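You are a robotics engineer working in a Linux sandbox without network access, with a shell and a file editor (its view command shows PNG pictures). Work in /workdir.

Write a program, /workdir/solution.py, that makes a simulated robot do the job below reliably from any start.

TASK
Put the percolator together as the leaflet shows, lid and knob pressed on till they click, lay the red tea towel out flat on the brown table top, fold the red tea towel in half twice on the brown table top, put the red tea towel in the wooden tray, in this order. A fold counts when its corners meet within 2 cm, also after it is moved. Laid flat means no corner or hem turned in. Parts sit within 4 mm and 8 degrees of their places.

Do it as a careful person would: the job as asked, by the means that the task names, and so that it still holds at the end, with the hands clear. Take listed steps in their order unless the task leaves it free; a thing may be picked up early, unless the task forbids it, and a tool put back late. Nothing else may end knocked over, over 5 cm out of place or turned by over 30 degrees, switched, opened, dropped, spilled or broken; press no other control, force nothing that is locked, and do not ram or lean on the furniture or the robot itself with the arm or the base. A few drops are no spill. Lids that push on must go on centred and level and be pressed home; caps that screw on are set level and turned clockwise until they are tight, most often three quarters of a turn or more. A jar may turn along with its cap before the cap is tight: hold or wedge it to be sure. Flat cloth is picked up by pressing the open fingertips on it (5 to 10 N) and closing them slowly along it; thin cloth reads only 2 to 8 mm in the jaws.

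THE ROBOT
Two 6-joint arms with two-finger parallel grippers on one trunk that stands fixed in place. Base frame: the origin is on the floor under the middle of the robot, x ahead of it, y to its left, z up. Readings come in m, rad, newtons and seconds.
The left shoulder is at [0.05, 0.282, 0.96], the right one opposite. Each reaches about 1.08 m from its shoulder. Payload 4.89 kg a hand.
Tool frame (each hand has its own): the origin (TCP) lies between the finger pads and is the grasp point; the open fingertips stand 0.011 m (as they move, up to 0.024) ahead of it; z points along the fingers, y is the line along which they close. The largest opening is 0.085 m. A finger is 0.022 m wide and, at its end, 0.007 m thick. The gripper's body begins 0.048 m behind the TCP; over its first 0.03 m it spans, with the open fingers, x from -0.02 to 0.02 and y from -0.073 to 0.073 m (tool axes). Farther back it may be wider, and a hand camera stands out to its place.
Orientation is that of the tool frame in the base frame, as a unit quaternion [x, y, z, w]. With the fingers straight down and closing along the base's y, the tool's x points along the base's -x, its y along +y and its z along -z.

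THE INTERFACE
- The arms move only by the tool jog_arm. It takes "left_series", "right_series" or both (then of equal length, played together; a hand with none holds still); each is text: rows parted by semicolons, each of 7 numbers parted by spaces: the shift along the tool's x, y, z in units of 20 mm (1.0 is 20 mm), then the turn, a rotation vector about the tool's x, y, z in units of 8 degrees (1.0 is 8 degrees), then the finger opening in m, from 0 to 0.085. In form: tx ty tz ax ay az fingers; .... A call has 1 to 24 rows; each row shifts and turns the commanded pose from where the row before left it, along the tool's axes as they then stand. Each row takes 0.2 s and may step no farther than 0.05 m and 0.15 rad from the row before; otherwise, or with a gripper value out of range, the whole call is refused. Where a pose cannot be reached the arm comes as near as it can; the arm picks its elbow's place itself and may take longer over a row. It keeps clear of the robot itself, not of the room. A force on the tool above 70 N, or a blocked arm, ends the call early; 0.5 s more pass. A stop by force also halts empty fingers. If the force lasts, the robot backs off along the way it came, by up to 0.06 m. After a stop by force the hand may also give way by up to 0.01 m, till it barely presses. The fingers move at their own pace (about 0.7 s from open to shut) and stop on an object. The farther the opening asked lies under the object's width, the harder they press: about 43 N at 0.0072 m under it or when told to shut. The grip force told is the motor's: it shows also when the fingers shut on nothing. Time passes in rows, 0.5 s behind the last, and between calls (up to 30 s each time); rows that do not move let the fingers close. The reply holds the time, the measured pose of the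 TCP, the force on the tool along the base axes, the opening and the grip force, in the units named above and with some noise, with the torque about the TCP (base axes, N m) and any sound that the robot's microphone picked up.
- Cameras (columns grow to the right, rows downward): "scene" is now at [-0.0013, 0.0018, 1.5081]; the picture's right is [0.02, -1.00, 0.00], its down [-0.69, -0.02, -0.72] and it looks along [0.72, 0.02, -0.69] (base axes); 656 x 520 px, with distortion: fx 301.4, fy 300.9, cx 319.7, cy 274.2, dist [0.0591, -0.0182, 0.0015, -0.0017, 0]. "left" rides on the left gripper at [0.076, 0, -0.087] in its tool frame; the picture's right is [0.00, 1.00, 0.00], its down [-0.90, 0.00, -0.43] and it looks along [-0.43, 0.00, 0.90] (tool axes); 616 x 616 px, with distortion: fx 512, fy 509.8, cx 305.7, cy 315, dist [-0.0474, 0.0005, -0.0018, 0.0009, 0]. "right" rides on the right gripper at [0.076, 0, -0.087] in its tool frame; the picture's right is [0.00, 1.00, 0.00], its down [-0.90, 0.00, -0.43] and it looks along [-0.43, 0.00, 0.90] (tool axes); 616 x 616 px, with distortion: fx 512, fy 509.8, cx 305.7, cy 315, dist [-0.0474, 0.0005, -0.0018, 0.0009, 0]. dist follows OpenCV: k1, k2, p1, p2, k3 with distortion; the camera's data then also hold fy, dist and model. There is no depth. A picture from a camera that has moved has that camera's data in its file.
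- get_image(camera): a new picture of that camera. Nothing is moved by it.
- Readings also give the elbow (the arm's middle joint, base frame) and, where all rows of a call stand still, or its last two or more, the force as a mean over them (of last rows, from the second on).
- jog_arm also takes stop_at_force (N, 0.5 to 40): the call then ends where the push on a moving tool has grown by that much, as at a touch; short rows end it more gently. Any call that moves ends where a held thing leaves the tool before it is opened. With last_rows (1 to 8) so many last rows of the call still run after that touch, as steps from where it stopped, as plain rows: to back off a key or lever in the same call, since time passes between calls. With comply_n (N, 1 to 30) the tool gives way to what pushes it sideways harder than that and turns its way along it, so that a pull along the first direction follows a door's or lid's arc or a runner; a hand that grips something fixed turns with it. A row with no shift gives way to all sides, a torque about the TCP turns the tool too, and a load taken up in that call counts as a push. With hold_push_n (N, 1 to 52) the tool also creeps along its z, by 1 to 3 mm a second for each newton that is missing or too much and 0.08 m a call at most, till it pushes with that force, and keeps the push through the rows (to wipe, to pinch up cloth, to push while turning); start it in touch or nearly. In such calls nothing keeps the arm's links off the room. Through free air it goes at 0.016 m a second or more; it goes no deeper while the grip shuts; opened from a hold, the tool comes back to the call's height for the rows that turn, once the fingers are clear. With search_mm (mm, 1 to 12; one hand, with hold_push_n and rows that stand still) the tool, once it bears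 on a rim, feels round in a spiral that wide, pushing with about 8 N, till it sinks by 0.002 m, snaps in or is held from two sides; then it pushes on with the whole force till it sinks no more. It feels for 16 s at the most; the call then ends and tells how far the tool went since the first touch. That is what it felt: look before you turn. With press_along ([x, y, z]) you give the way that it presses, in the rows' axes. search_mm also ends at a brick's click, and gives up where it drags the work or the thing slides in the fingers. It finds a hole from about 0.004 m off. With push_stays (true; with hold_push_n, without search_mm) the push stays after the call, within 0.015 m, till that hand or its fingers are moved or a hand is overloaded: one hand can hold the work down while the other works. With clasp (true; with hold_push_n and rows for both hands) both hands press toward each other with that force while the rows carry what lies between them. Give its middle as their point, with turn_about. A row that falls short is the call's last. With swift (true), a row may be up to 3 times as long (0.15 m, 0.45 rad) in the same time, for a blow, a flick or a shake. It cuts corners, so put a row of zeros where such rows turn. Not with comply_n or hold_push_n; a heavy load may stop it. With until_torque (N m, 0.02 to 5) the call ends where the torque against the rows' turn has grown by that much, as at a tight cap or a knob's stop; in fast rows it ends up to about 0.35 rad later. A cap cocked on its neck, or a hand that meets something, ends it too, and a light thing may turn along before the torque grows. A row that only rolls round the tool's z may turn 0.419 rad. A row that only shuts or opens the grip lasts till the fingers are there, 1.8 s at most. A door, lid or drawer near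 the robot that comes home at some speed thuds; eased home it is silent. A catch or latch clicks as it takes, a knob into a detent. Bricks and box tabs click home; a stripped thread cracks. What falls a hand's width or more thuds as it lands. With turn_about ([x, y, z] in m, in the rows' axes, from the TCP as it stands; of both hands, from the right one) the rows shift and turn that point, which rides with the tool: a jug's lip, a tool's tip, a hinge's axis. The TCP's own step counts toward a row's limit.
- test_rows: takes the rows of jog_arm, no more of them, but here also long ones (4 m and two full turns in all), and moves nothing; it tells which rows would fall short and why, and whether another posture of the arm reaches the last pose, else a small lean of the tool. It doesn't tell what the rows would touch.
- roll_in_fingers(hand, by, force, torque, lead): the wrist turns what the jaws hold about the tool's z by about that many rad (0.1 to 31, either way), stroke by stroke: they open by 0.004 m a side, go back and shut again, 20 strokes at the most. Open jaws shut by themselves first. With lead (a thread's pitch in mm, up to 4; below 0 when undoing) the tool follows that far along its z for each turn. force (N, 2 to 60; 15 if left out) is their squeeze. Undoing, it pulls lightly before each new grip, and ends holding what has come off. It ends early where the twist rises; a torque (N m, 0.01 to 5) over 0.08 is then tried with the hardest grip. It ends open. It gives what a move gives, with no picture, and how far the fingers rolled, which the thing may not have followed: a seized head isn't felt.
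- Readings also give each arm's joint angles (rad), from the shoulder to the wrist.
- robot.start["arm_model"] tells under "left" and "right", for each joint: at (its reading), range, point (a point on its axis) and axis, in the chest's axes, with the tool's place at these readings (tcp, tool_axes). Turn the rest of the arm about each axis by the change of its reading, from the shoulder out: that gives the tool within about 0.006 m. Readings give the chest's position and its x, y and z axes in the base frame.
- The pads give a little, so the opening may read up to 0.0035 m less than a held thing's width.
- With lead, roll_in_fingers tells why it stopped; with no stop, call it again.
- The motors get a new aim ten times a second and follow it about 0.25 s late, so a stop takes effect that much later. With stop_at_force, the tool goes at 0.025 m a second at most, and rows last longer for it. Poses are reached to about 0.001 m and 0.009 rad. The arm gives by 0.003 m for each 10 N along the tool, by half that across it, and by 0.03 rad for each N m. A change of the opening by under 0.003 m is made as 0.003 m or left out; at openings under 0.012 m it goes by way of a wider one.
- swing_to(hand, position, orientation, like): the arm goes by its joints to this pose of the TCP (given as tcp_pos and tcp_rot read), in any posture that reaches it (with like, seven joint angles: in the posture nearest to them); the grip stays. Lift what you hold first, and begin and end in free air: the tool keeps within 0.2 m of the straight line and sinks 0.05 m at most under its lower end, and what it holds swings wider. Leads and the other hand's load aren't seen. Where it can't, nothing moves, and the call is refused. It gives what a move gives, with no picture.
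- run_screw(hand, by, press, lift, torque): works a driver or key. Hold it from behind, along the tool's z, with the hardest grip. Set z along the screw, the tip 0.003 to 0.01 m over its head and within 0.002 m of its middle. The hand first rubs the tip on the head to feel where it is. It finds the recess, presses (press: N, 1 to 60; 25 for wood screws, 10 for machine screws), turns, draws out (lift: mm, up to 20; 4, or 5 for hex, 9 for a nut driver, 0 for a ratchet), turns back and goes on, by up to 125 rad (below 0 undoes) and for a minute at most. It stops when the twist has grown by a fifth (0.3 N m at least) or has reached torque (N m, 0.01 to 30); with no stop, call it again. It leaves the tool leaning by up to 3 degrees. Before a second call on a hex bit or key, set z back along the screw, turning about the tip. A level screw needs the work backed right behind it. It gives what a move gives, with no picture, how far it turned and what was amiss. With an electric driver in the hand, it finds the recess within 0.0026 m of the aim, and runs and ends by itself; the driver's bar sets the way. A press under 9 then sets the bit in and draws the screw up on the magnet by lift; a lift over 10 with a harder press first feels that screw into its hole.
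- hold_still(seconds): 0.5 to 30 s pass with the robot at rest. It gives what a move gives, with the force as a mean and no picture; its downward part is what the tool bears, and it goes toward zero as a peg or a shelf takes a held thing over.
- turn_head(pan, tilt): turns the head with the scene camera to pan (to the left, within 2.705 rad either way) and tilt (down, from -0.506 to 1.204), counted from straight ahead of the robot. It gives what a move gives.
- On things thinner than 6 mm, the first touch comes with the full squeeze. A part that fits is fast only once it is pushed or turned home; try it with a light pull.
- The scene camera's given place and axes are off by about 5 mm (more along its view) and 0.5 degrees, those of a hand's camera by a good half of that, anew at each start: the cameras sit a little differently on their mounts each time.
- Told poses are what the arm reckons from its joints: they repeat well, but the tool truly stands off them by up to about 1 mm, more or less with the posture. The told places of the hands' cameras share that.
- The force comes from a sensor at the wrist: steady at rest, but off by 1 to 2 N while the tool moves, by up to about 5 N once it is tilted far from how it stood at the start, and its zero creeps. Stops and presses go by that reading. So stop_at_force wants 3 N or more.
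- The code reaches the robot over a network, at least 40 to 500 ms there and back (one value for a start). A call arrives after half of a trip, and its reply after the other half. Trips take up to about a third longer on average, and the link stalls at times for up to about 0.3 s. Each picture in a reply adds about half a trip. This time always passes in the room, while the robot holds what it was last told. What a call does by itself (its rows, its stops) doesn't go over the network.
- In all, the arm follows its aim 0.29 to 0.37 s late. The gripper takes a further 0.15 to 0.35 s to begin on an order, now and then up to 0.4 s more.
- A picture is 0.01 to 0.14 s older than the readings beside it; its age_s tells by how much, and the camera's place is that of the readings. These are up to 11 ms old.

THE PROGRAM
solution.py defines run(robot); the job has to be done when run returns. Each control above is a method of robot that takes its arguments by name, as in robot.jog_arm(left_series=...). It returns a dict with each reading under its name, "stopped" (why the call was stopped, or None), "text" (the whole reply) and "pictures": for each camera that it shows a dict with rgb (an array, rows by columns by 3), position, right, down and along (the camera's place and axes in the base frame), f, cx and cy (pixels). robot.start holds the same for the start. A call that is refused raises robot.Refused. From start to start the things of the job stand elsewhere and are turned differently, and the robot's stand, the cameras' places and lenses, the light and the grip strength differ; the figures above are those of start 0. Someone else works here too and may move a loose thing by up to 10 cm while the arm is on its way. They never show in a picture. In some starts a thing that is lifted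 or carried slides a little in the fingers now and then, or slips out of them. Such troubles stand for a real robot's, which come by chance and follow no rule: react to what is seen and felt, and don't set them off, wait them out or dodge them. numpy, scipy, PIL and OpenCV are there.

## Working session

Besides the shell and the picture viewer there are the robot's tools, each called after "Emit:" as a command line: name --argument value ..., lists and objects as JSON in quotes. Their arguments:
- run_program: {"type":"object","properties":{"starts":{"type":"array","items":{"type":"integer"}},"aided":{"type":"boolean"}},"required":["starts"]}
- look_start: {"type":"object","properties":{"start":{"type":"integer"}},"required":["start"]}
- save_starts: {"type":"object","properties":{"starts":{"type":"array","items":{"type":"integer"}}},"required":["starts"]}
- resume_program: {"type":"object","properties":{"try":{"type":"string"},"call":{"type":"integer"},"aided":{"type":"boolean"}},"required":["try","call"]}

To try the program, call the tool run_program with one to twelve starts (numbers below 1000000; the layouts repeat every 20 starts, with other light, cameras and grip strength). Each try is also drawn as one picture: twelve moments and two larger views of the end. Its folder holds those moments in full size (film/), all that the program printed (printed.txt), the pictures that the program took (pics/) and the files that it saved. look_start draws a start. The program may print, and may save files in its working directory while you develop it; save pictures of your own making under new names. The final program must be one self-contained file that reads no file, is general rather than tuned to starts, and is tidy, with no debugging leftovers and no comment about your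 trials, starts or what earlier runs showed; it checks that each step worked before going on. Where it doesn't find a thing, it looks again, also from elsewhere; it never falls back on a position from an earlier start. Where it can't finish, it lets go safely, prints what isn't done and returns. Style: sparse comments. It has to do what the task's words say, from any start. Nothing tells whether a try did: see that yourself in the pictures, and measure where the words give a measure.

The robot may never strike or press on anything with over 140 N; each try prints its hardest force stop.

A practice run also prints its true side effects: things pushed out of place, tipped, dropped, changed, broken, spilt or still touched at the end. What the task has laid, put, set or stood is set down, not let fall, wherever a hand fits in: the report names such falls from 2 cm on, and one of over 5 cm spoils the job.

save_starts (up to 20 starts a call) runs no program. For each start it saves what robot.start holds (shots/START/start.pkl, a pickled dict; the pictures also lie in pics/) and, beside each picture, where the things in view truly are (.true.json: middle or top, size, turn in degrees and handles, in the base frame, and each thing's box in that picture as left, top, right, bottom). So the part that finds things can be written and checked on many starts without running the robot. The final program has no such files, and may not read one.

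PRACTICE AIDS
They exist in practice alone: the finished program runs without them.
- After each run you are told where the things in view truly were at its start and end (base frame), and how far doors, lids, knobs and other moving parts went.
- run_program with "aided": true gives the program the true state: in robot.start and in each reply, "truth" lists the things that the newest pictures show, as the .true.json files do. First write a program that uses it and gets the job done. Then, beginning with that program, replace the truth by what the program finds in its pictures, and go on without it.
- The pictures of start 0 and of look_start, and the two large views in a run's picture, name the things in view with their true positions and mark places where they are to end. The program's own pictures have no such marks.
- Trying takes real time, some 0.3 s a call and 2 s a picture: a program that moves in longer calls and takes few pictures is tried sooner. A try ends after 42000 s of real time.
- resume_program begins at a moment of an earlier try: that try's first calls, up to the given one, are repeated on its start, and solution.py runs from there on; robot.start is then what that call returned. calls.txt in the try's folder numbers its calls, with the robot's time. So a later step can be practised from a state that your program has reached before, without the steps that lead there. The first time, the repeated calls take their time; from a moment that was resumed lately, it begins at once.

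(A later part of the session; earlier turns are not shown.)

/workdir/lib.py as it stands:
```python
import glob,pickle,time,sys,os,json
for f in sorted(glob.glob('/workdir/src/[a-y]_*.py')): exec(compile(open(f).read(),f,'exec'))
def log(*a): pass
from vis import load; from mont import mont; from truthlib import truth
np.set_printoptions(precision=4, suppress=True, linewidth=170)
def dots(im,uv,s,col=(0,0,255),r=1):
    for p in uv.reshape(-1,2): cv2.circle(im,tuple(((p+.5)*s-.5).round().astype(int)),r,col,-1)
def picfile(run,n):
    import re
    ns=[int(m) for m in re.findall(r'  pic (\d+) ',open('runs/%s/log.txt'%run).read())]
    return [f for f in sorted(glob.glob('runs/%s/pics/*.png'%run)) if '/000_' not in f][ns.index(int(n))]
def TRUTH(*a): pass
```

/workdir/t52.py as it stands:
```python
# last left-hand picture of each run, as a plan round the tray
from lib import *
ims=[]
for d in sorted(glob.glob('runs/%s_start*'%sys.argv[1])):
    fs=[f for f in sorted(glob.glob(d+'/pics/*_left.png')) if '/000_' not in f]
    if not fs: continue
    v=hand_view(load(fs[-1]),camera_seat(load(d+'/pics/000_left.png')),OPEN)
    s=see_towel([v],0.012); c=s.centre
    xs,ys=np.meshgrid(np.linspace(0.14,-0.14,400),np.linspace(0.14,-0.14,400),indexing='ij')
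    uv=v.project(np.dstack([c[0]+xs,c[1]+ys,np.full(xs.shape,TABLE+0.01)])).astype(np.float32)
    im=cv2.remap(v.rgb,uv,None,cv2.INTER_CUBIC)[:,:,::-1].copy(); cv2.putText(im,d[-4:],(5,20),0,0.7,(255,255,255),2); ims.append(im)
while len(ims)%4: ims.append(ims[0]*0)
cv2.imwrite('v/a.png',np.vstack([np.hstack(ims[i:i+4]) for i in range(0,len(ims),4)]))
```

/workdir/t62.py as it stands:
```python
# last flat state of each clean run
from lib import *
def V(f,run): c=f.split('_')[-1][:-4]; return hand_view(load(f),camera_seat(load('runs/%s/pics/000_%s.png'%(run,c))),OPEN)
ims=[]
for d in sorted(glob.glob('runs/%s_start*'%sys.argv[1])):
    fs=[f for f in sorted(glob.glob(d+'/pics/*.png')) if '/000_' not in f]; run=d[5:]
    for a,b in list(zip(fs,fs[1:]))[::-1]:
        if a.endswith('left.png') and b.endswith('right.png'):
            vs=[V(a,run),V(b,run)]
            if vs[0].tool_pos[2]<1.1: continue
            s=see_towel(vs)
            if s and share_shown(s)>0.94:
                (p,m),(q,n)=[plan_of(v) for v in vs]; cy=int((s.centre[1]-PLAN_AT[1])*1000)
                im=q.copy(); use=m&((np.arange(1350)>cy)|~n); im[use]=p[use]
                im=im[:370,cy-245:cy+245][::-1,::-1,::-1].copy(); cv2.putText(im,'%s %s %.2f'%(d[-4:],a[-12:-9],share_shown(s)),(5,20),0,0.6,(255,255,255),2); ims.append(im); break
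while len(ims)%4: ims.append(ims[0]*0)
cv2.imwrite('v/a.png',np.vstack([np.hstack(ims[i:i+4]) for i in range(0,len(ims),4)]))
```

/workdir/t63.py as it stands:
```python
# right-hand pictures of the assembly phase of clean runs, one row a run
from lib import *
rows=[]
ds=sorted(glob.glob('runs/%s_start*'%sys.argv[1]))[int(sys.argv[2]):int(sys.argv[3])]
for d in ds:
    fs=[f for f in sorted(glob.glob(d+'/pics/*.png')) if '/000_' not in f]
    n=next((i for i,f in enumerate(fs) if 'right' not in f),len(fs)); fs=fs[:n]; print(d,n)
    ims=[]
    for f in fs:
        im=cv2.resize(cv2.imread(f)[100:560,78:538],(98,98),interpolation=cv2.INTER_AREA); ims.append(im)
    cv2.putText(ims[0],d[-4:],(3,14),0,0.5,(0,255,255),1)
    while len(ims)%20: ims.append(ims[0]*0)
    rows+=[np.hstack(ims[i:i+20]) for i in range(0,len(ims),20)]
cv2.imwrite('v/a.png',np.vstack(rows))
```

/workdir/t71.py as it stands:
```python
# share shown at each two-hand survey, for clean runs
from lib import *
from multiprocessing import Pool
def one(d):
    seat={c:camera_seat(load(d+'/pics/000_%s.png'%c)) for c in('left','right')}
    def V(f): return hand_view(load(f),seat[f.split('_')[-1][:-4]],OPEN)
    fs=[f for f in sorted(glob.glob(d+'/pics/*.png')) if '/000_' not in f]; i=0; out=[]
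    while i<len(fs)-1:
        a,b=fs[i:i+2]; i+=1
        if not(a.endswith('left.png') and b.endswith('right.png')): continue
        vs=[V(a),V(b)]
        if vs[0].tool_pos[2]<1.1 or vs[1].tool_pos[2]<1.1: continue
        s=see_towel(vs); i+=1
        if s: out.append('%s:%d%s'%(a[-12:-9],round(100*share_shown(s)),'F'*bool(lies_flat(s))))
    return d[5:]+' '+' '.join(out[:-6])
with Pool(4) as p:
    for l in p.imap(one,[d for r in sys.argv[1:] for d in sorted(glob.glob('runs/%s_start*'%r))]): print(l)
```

```bash
cd /workdir && sed -i 's/s=see_towel(\[v\],0.012); c=s.centre/s=see_towel([v],0.012)\n    if s is None: continue\n    c=s.centre/' t52.py && python3 t52.py 074 && cp v/a.png v/tray.png && python3 t62.py 074 && cp v/a.png v/flat.png && python3 t63.py 074 0 12 && cp v/a.png v/asm.png; python3 t71.py 074
```

```text
runs/074_start1060 27
runs/074_start1061 20
runs/074_start1062 24
runs/074_start1063 23
runs/074_start1064 23
runs/074_start1065 20
runs/074_start1066 23
runs/074_start1067 20
runs/074_start1068 25
runs/074_start1069 21
runs/074_start1070 21
runs/074_start1071 20
074_start1060 133:25 148:37 163:42 221:84 243:101 251:101F 253:101F 265:101F 267:101F
074_start1061 116:26 132:28 193:86 215:100F 217:100F 229:100F 231:100F
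074_start1062 132:19 198:36 256:88 277:100F 279:100F
074_start1063 123:26 162:82 171:82 193:86 215:99 223:99F 225:99F
074_start1064 124:22 246:73 267:100F 269:100F 281:100F 283:100F
074_start1065 115:23 161:35 175:37 335:87 342:87 363:97 376:99 396:86 417:99F 419:99F 438:50
074_start1066 116:26 131:37 213:87 234:100F 236:100F
074_start1067 116:26 178:67 200:71 215:73 236:87 248:89 270:76 284:76 306:80 320:86 341:86 361:100 369:100 390:88 397:88 418:86 438:99 445:99 467:87 474:87 495:84 515:99 522:99 544:87 551:87 572:83 591:100 599:100 619:88 626:88 646:86 665:99 673:100 693:87 700:87 720:86 739:100 746:100 767:88 774:87 794:84 813:100 820:100 841:88
074_start1068 127:29 208:72 223:73 286:92 307:100F 309:100F
074_start1069 122:23 161:48 220:72 232:71 254:72 266:72 287:73 301:72 343:70 364:79 376:81 396:100F 398:100F
074_start1070 120:24 182:78 197:79 219:81 231:83 253:101F 255:101F 268:101F 270:101F
074_start1071 121:25 136:24 197:70 219:98F 221:98F
```

View /workdir/v/tray.png

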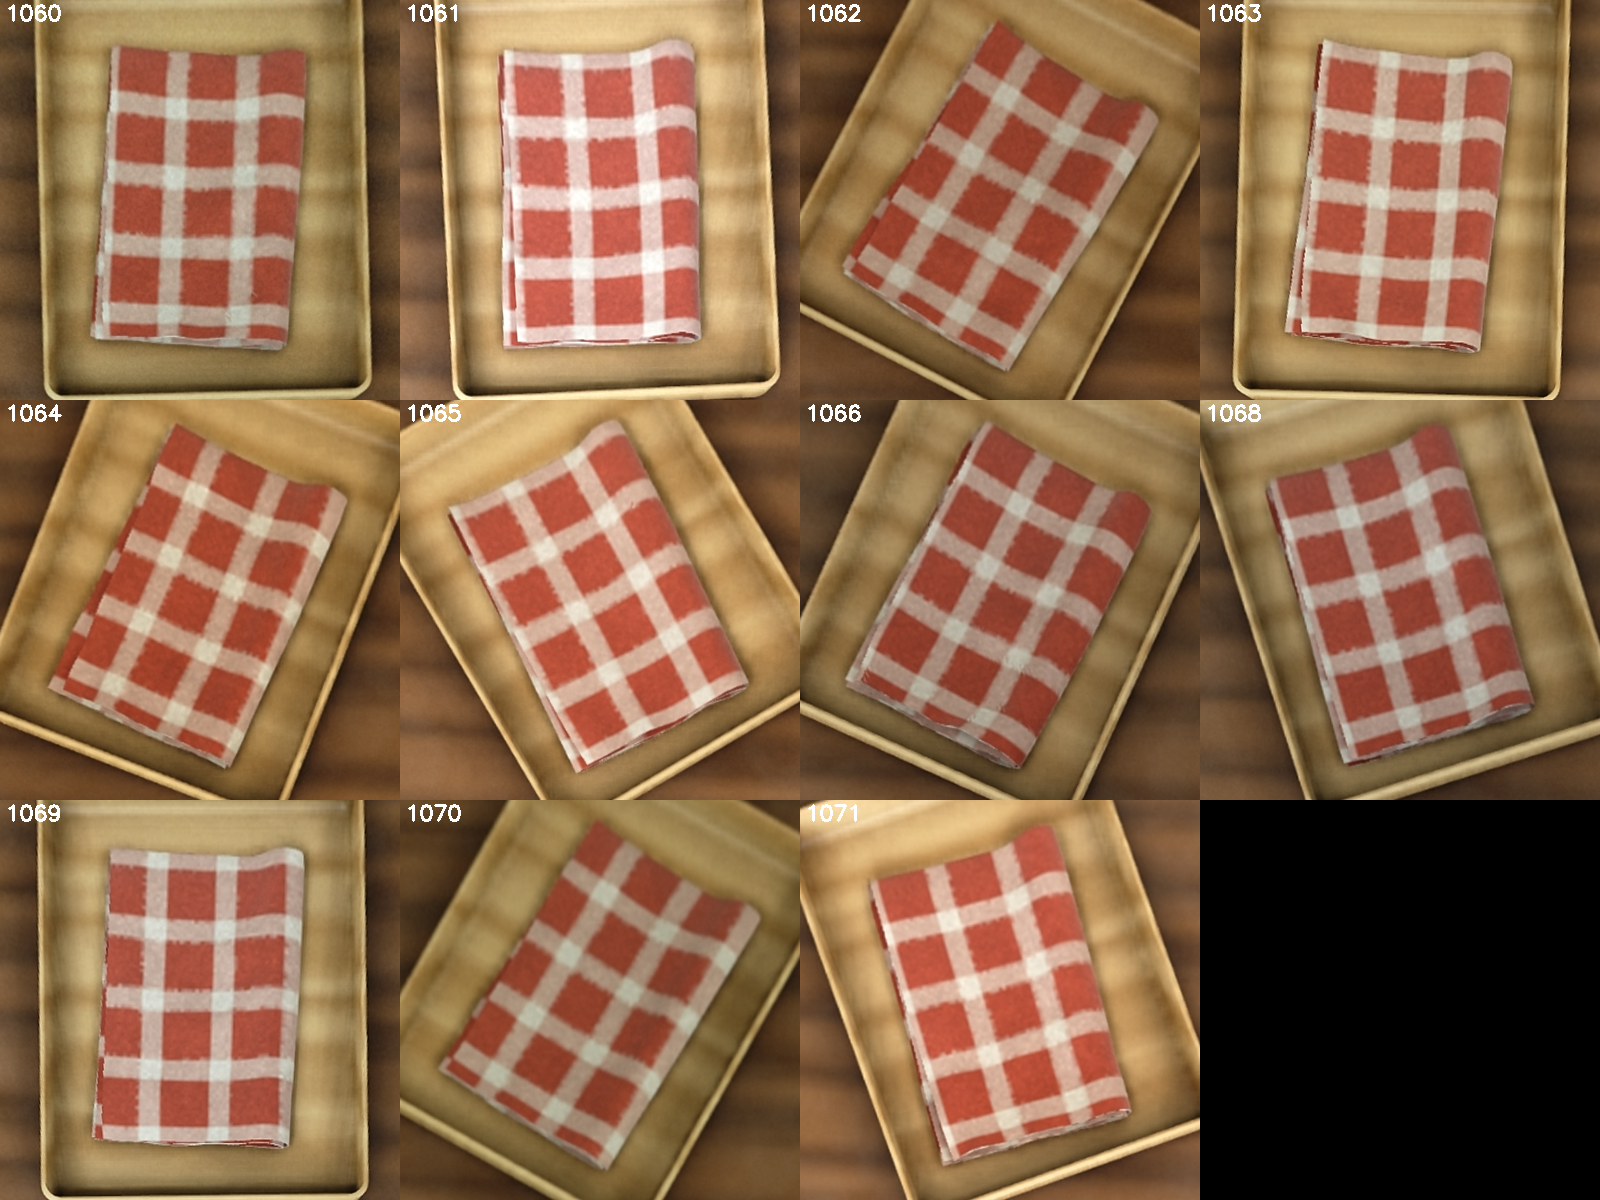

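View /workdir/v/flat.png

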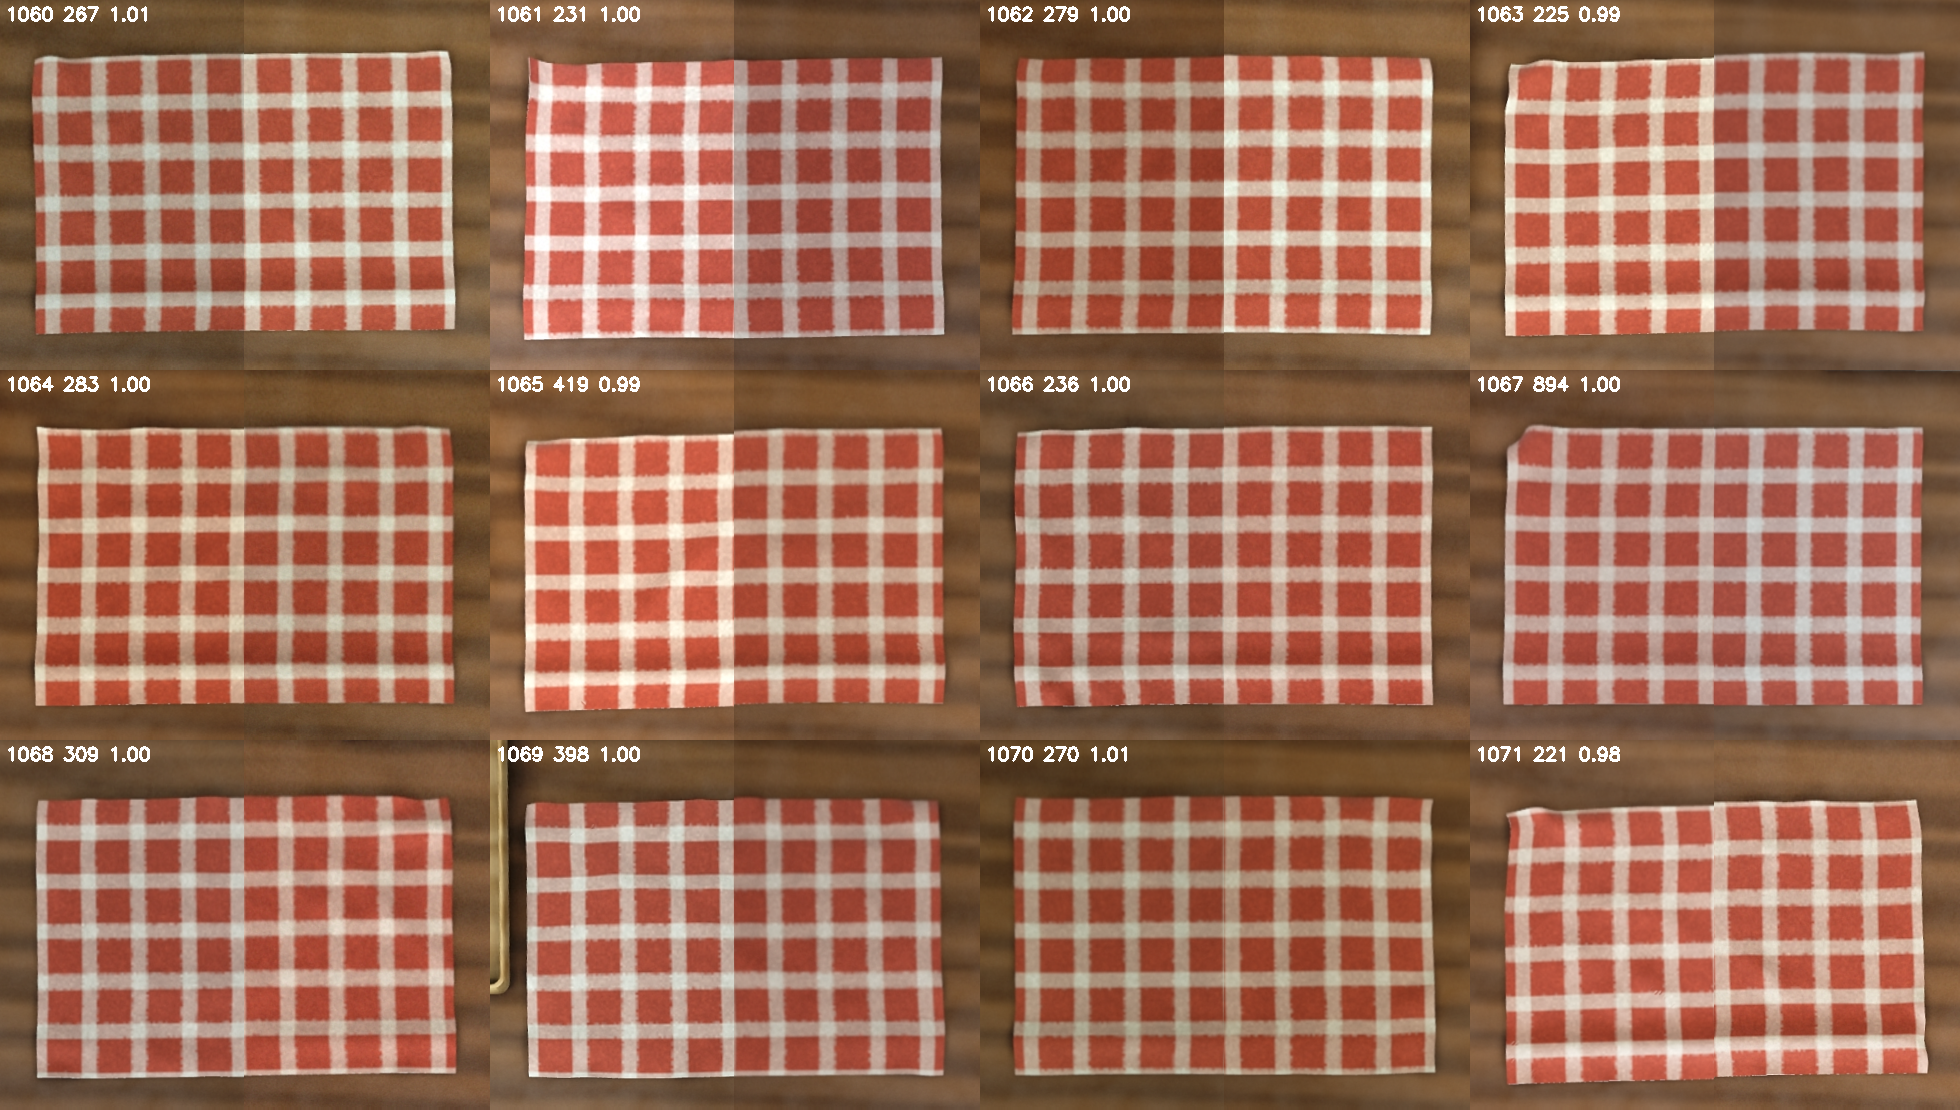

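View /workdir/v/asm.png

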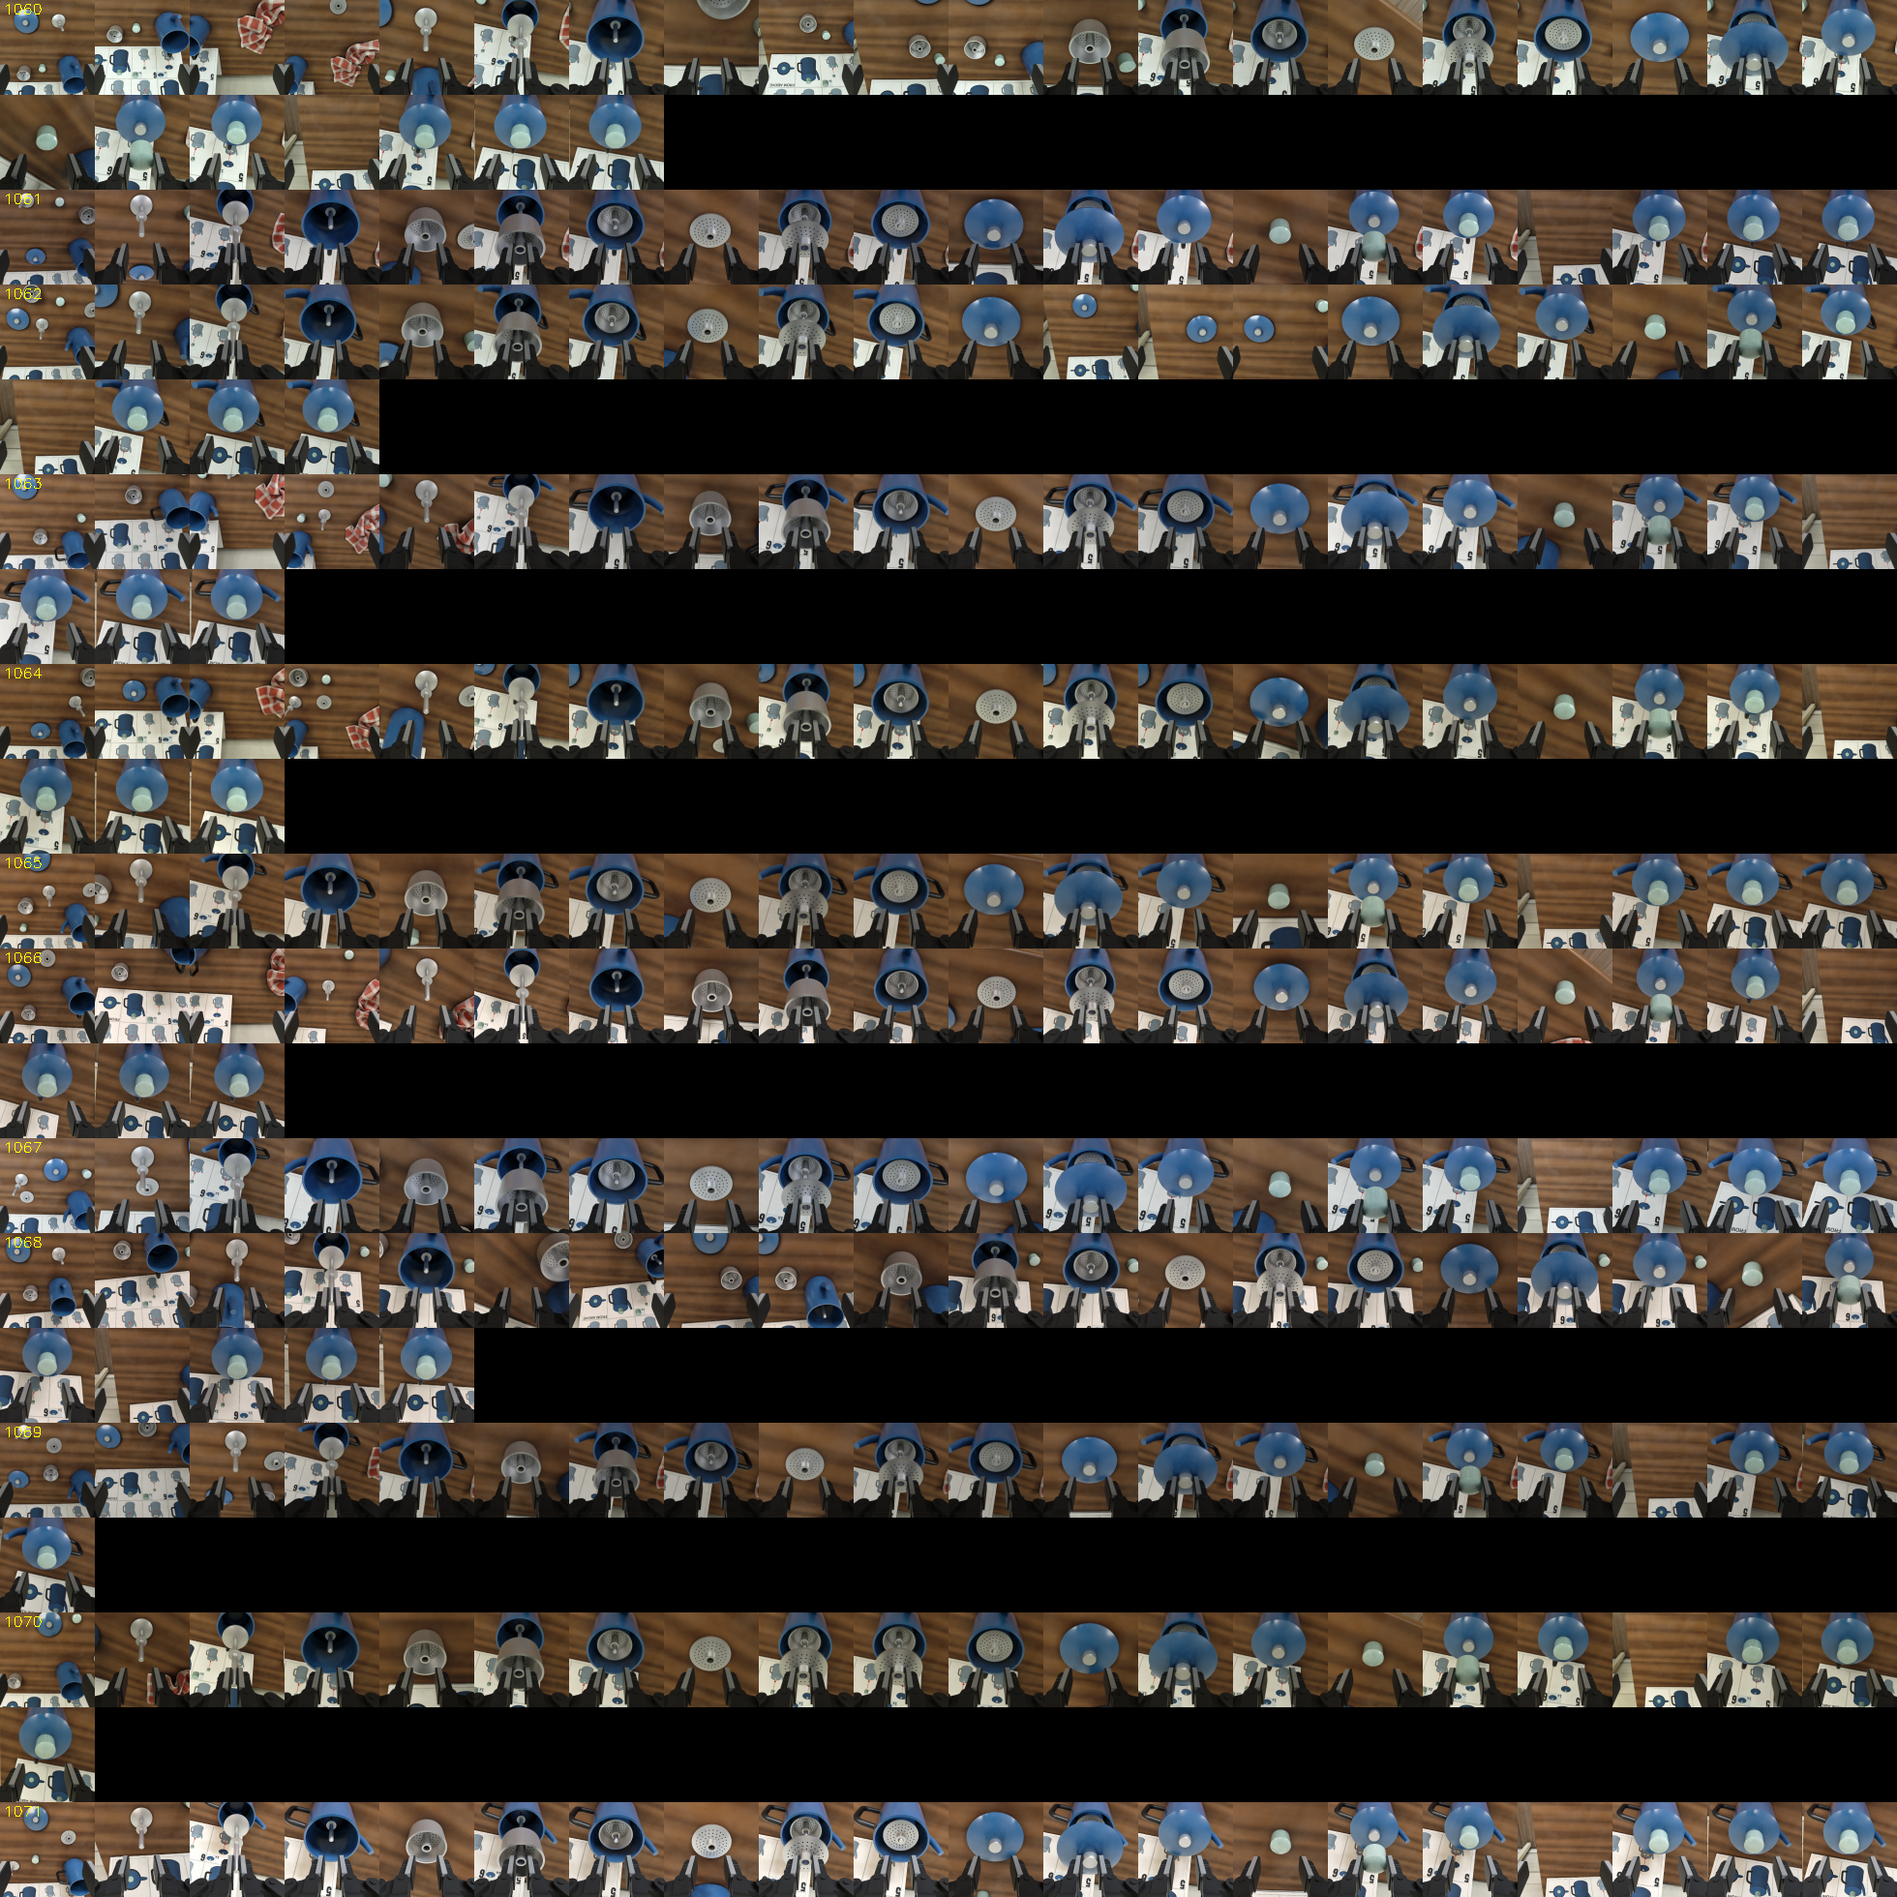

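```bash
cd /workdir && cat src/g_towel.py
```

```text
# Handling cloth

SPAN, INSET, FLAP, HOLDS = 0.044, 0.013, 0.045, 0.001
# spot: where the jaws shut; sweep: how far they travel to it while they shut; R: the tool's axes; span: the opening before;
# rise: how much higher the inner finger stands than the outer one, which travels
Pinch = namedtuple("Pinch", "spot sweep R span rise")


    """The towel has to be looked at anew."""


def flat3(xy):
    return np.r_[xy[:2], 0.0]


def facing(camera_side, lean=0.0):
    """Fingers down with the camera toward this side, leaning by lean away from it."""
    return tool(heading(-np.asarray(camera_side)), lean)


def on_tips(xy, R, height, width=0.0):
    """The TCP's place for the fingertips at this place and height over the table."""
    return at(xy - R[:2, 2] * tip_ahead(width), height + tip_drop(R, width))


def trailing(R, way, degrees):
    """The tool tipped so that its fingertips lag behind on this way."""
    return turn(flat3(left_of(way)), degrees) @ R


def shutting(pinch, share, height):
    """The tool's pose when this share of the pinch is made."""
    tilt = np.arcsin(np.clip(pinch.rise / (pinch.span * (1 - share) + 0.01), -0.35, 0.35))
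    R = trailing(pinch.R, -pinch.sweep, np.degrees(tilt))
    return on_tips(pinch.spot - pinch.sweep * (1 - share), R, height, pinch.span * (1 - share)), R


class ClothHands:
    def __init__(self, rig, posts):
        self.rig, self.hands, self.posts = rig, (rig.left, rig.right), posts
        self.tray, self.tray_from_afar, self.centre, self.holders = None, None, np.array([0.88, 0.1]), []

    @property
    def free(self):
        return [hand for hand in self.hands if hand not in self.holders]

    def fly(self, goals):
        """Takes the free hands to their poses from above; one that has none gets out of the way."""
        routes = {}
        for hand in self.free:
            pos, R, width = goals.get(hand) or (at((0.6, 0.45 * hand.side), 0.36), tool(), OPEN)
            height = 0.22 if min(pos[1], hand.pos[1]) < self.posts[0][1] + 0.2 else 0.12
            routes[hand] = [hand.leaning(at(hand.pos, max(hand.pos[2] - TABLE, height)), hand.R),
                            (*hand.leaning(at(pos, max(pos[2] - TABLE, height)), R), width), (pos, R)]
        if routes and not self.rig.glide(routes):
            for hand in self.free:
                hand.move((hand.pos + [-0.02, 0.08 * hand.side, 0.05],), hand.leaning(at((0.62, 0.4 * hand.side), 0.3), tool()))
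            raise Again("the way was blocked")

    def overlook(self, centre):
        x = np.clip(centre[0] - 0.075, 0.66, 0.72)
        R = tool(0, np.clip(np.degrees(np.arctan((centre[0] - 0.075 - x) / 0.47)), 0, 25))
        y = np.clip(centre[1], -0.15, 0.25)
        self.fly({hand: (*hand.leaning(at((x, y + 0.13 * hand.side), 0.38), R), OPEN) for hand in self.free})
        return [hand.look() for hand in self.free]

    def survey(self):
        for retry in (self.centre, (0.78, 0.0), (0.95, 0.1), (0.85, 0.35), (0.8, -0.2)):
            sight = see_towel(self.overlook(retry))
            if sight and not sight.whole and not self.holders:
                sight = see_towel(self.overlook(sight.centre))
            if sight:
                self.centre = sight.centre
                log("sight", sight.whole, sight.centre, [(t.at.round(3).tolist(), round(t.angle), round(t.score, 2)) for t in sight.tips], TRUTH("red tea towel"))
                return sight
        raise Trouble("the towel was not found")

    def find_tray(self):
        """Notes where the tray stands; gives the view of it."""
        self.tray_from_afar = self.rig.scene()
        guess = see_tray(self.tray_from_afar)
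        for x, y in ([guess.centre] if guess else []) + [(0.87, 0.42), (0.87, 0.62), (0.87, 0.25)]:
            self.fly({self.rig.left: (at((min(x - 0.1, 0.76), y), 0.36), tool(0, 8), OPEN)})
            view = self.rig.left.look()
            self.tray = see_tray(view)
            if self.tray:
                return view
        raise Trouble("the tray was not found")

    def tray_has_moved(self):
        """Follows the tray with the head's camera, which tells a change of place better than the place itself."""
        view = self.rig.scene()
        shift = shift_of(self.tray, self.tray_from_afar, view)
        log("tray shift", shift)
        self.tray, self.tray_from_afar = self.tray._replace(centre=self.tray.centre + shift), view
        return norm(shift) > 0.005

    def rim(self):
        corners = corners_of(self.tray)
        return np.vstack([np.linspace(a, b, 30) for a, b in zip(corners, np.roll(corners, 1, 0))])

    def room(self, depth=1.0):
        """The span of y in which the hands are clear of the percolator and of the tray, up to this x."""
        rim = self.rim()
        return self.posts[0][1] + 0.16, min(rim[rim[:, 0] < depth, 1].min(initial=1) - 0.03, 0.3)

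    def obstacles(self):
        return self.posts + [(*p, 0.002, 0.03) for p in self.rim()]

    def fits(self, hand, pinch):
        posts = self.obstacles() + [(*pinch.spot, 5, -0.006)]
        first, last = shutting(pinch, 0, 0), shutting(pinch, 1, 0)
        return (min(pinch.spot[0], (pinch.spot - 2 * pinch.sweep)[0]) > FRONT + 0.016
                and min(clearance(*first, pinch.span, posts), clearance(*last, 0, posts)) > 0.003
                and hand.reaches((first[0] + UP * 0.1, first[1]), first, last))

    def aim(self, hand, spot, sweep, sides, span=SPAN, leans=(0, 10, -10, 20, -20, 30, -30), rise=0):
        """A pinch there that the hand can make, with its camera toward one of these sides."""
        options = (Pinch(spot, sweep, facing(side, lean), span, rise) for lean in leans for side in sides)
        return next((pinch for pinch in options if self.fits(hand, pinch)), None)

    def level(self, pinches):
        """Rocks the open jaws on the cloth, to feel how much higher it lies under the inner finger."""
        def rock(rises):
            rows = {}
            for hand, p in pinches.items():
                pos, R = shutting(p._replace(rise=rises[hand]), 0, 0)
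                spin = Rot.from_matrix(hand.R.T @ R).as_rotvec()
                rows[hand] = [(hand.pos + flat3(pos - hand.pos) * s, hand.R @ Rot.from_rotvec(spin * s).as_matrix(), p.span)
                              for s in np.minimum(np.arange(1, 10) / 3, 1)]
            self.rig.play(rows, hold_push_n=7)
            return {hand: hand.pos[2] + 0.0001 * hand.force[2] - tip_drop(hand.R, p.span) for hand, p in pinches.items()}

        outer, inner = rock(dict.fromkeys(pinches, 0.006)), rock(dict.fromkeys(pinches, -0.005))
        rises = {}
        for hand, p in pinches.items():
            rise = np.clip(inner[hand] - outer[hand], -0.005, 0.006)
            rises[hand] = next((r for r in (rise, rise / 2, rise / 4) if hand.reaches(shutting(p._replace(rise=r), 1, 0.02))), 0)
        log("level", [round(r * 1000, 1) for r in rises.values()], [round((z - TABLE) * 1000, 1) for z in outer.values()])
        rock(rises)
        return {hand: p._replace(rise=rises[hand]) for hand, p in pinches.items()}

    def shut(self, pinches, push, start):
        """Presses the fingertips on the cloth and shuts them along it; the fingers follow their orders two rows after the arm."""
        rows = {}
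        for hand, p in pinches.items():
            first = np.clip(1 - hand.width / p.span, 0, 1)
            shares = np.r_[[first] * start, np.linspace(first, 1, 10)[1:], 1, 1, 1]
            lift = UP * (hand.pos - shutting(p, first, -0.002 * first)[0])[2]
            poses = [shutting(p, made, -0.002 * made) for made in shares]
            rows[hand] = [(pos + lift, R, p.span * (1 - asked)) for (pos, R), asked in zip(poses, shares[2:])]
        return self.rig.play(rows, hold_push_n=push)

    def come_down(self, pinches, sight):
        """Brings the open fingertips down to the cloth, if it still lies as it was seen."""
        self.fly({hand: (*shutting(p, 0, 0.07), p.span) for hand, p in pinches.items()})
        if any(has_moved(sight, hand.look(), p.spot) for hand, p in pinches.items()):
            raise Again("the towel was moved")
        self.rig.glide({hand: [shutting(p, 0, 0.007)] for hand, p in pinches.items()}, speed=0.07)

    def pinch(self, pinches, sight, push=7):
        """Pinches the cloth up; True if each of these hands holds it."""
        self.come_down(pinches, sight)
        SHOT("over", pinches)
        if any(p.sweep.any() for p in pinches.values()):
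            pinches = self.level(pinches)
        for start in (8, 4, 4):
            if self.shut(pinches, push, start):
                break
        SHOT("shut", pinches)
        self.rig.glide({hand: [(hand.pos + UP * (0.006 + 0.0005 * push), None, 0)] for hand in pinches}, speed=0.05)
        SHOT("lifted", pinches)
        self.holders += [hand for hand in pinches if hand.width > HOLDS]
        return all(hand in self.holders for hand in pinches)

    def carry(self, routes, **options):
        """Moves the hands that hold the towel, and makes sure that they still do."""
        arrived = self.rig.glide(routes, **options)
        held = [hand for hand in self.holders if hand.width > HOLDS]
        if held != self.holders:
            self.holders = held
            raise Again("the towel slipped")
        return arrived

    def lead(self, routes, speed):
        if not self.carry(routes, speed=speed):
            raise Again("the way was blocked")

    def hang(self, ends, upright, way, run, height, lean):
        """Lifts the towel and wheels it round to where a lay along this way begins."""
        axes = {hand: trailing(upright[hand], way, lean) for hand in ends}
        first, last = np.array([hand.pos for hand in ends]), np.array([on_tips(end - way * run, axes[hand], height) for hand, end in ends.items()])
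        before, after = first - first.mean(0), last - last.mean(0)
        spin = (heading(after[0]) - heading(before[0]) + 180) % 360 - 180
        routes = {hand: [hand.leaning(hand.pos + UP * 0.04, hand.R)] for hand in ends}
        for s, risen in ((0.2, 0.6), (0.45, 1), (0.7, 1), (1, 1)):
            places = (1 - s) * (first.mean(0) + before @ turn(UP, spin * s).T) + s * (last.mean(0) + after @ turn(UP, spin * (s - 1)).T)
            places[:, 2] = first[:, 2] + (last - first)[:, 2] * risen
            for i, hand in enumerate(ends):
                R = axes_of((1 - s) * hand.angles(first[i], hand.R) + s * hand.angles(last[i], axes[hand]))
                routes[hand].append(hand.leaning(places[i], R))
        self.lead(routes, 0.15)
        self.rig.wait()
        SCENE("hung", ends)

    def stretch(self):
        """Draws the hands apart till the cloth is taut; gives their distance."""
        left, right = self.hands
        spare = (0.45 - norm(left.pos - right.pos)) / 2
        self.carry({hand: [(hand.pos + Y * hand.side * spare,)] for hand in self.hands}, speed=0.01, ease=0, stop_at_force=4)
        log("taut", norm(left.pos - right.pos), left.force, right.force)
        return norm(left.pos - right.pos)

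    def sweep(self, ends, upright, way, steps, speed=0.12):
        """Leads the hands along the way to their ends; a step is (distance before the end, height, lean)."""
        def pose(hand, back, height, lean):
            R = trailing(upright[hand], way, lean)
            return on_tips(ends[hand] - way * back, R, height), R

        self.lead({hand: [pose(hand, *step) for step in steps] for hand in ends}, speed)

    def let_go(self, hands, side=None, width=0.035):
        """Opens the jaws, toward this side alone if one is given, and draws the hands back."""
        if hands:
            SHOT("down", hands)
            aside = {hand: 0 * UP if side is None else hand.R[:, 1] * np.sign(hand.R[:2, 1] @ side) * width / 2 for hand in hands}
            self.rig.play({hand: [(hand.pos + aside[hand] * s, hand.R, width * s) for s in (0.25, 0.5, 0.75, 1, 1, 1)] for hand in hands})
            self.holders = [hand for hand in self.holders if hand not in hands]
            SHOT("opened", hands)
            self.rig.glide({hand: [(hand.pos - 0.055 * hand.R[:, 2],)] for hand in hands}, speed=0.07)

    def stroke_off(self, ends, upright, way):
        """Lets go of a hem with the outer fingers pressed on it, and strokes it out along the way."""
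        steps = [(0, -20, 0)] * 3 + [(0.001 * i, lean, 0) for i, lean in enumerate((-13, -6, 0, 6, 12), 1)]
        steps += [(0.005 + FLAP * s, 12, SPAN * min(1, 2 * s)) for s in np.linspace(0, 1, 13)[1:]]
        rows = {hand: [] for hand in ends}
        for hand, end in ends.items():
            for on, lean, width in steps:
                R = trailing(upright[hand], way, lean)
                rows[hand].append((on_tips(end + way * (on - width / 2) + Y[:2] * hand.side * 0.06 * on, R, 0.004, width), R, width))
        SHOT("down", ends)
        self.holders = []
        self.rig.play(rows, hold_push_n=4)
        SHOT("smoothed", ends)
        self.rig.glide({hand: [(hand.pos + UP * 0.04,)] for hand in ends}, speed=0.06)

    def iron(self, edge, out):
        """Holds the cloth down with one finger, and strokes out over its edge with the other."""
        strokes = ((hand, self.aim(hand, edge - 0.052 * out, -span / 2 * out, (left_of(out), -left_of(out)), span, rise=-0.001))
                   for span in (0.082, 0.07, 0.058) for hand in sorted(self.hands, key=lambda h: -h.side * edge[1]))
        hand, stroke = next((pair for pair in strokes if pair[1]), (None, None))
        log("iron", edge, out, stroke and stroke.span)
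        if stroke:
            self.fly({hand: (*shutting(stroke, 1, 0.06), 0)})
            hand.move(shutting(stroke, 1, 0.006), speed=0.07)
            SHOT("anchored", [hand])
            shares = np.r_[[1] * 6, np.linspace(1, 0, 15)[1:], 0, 0, 0, 0]
            self.rig.play({hand: [(*shutting(stroke, made, 0.006), stroke.span * (1 - asked)) for made, asked in zip(shares, shares[2:])]},
                          hold_push_n=4)
            SHOT("swept", [hand])
            hand.shift(UP * 0.05, speed=0.06)
```

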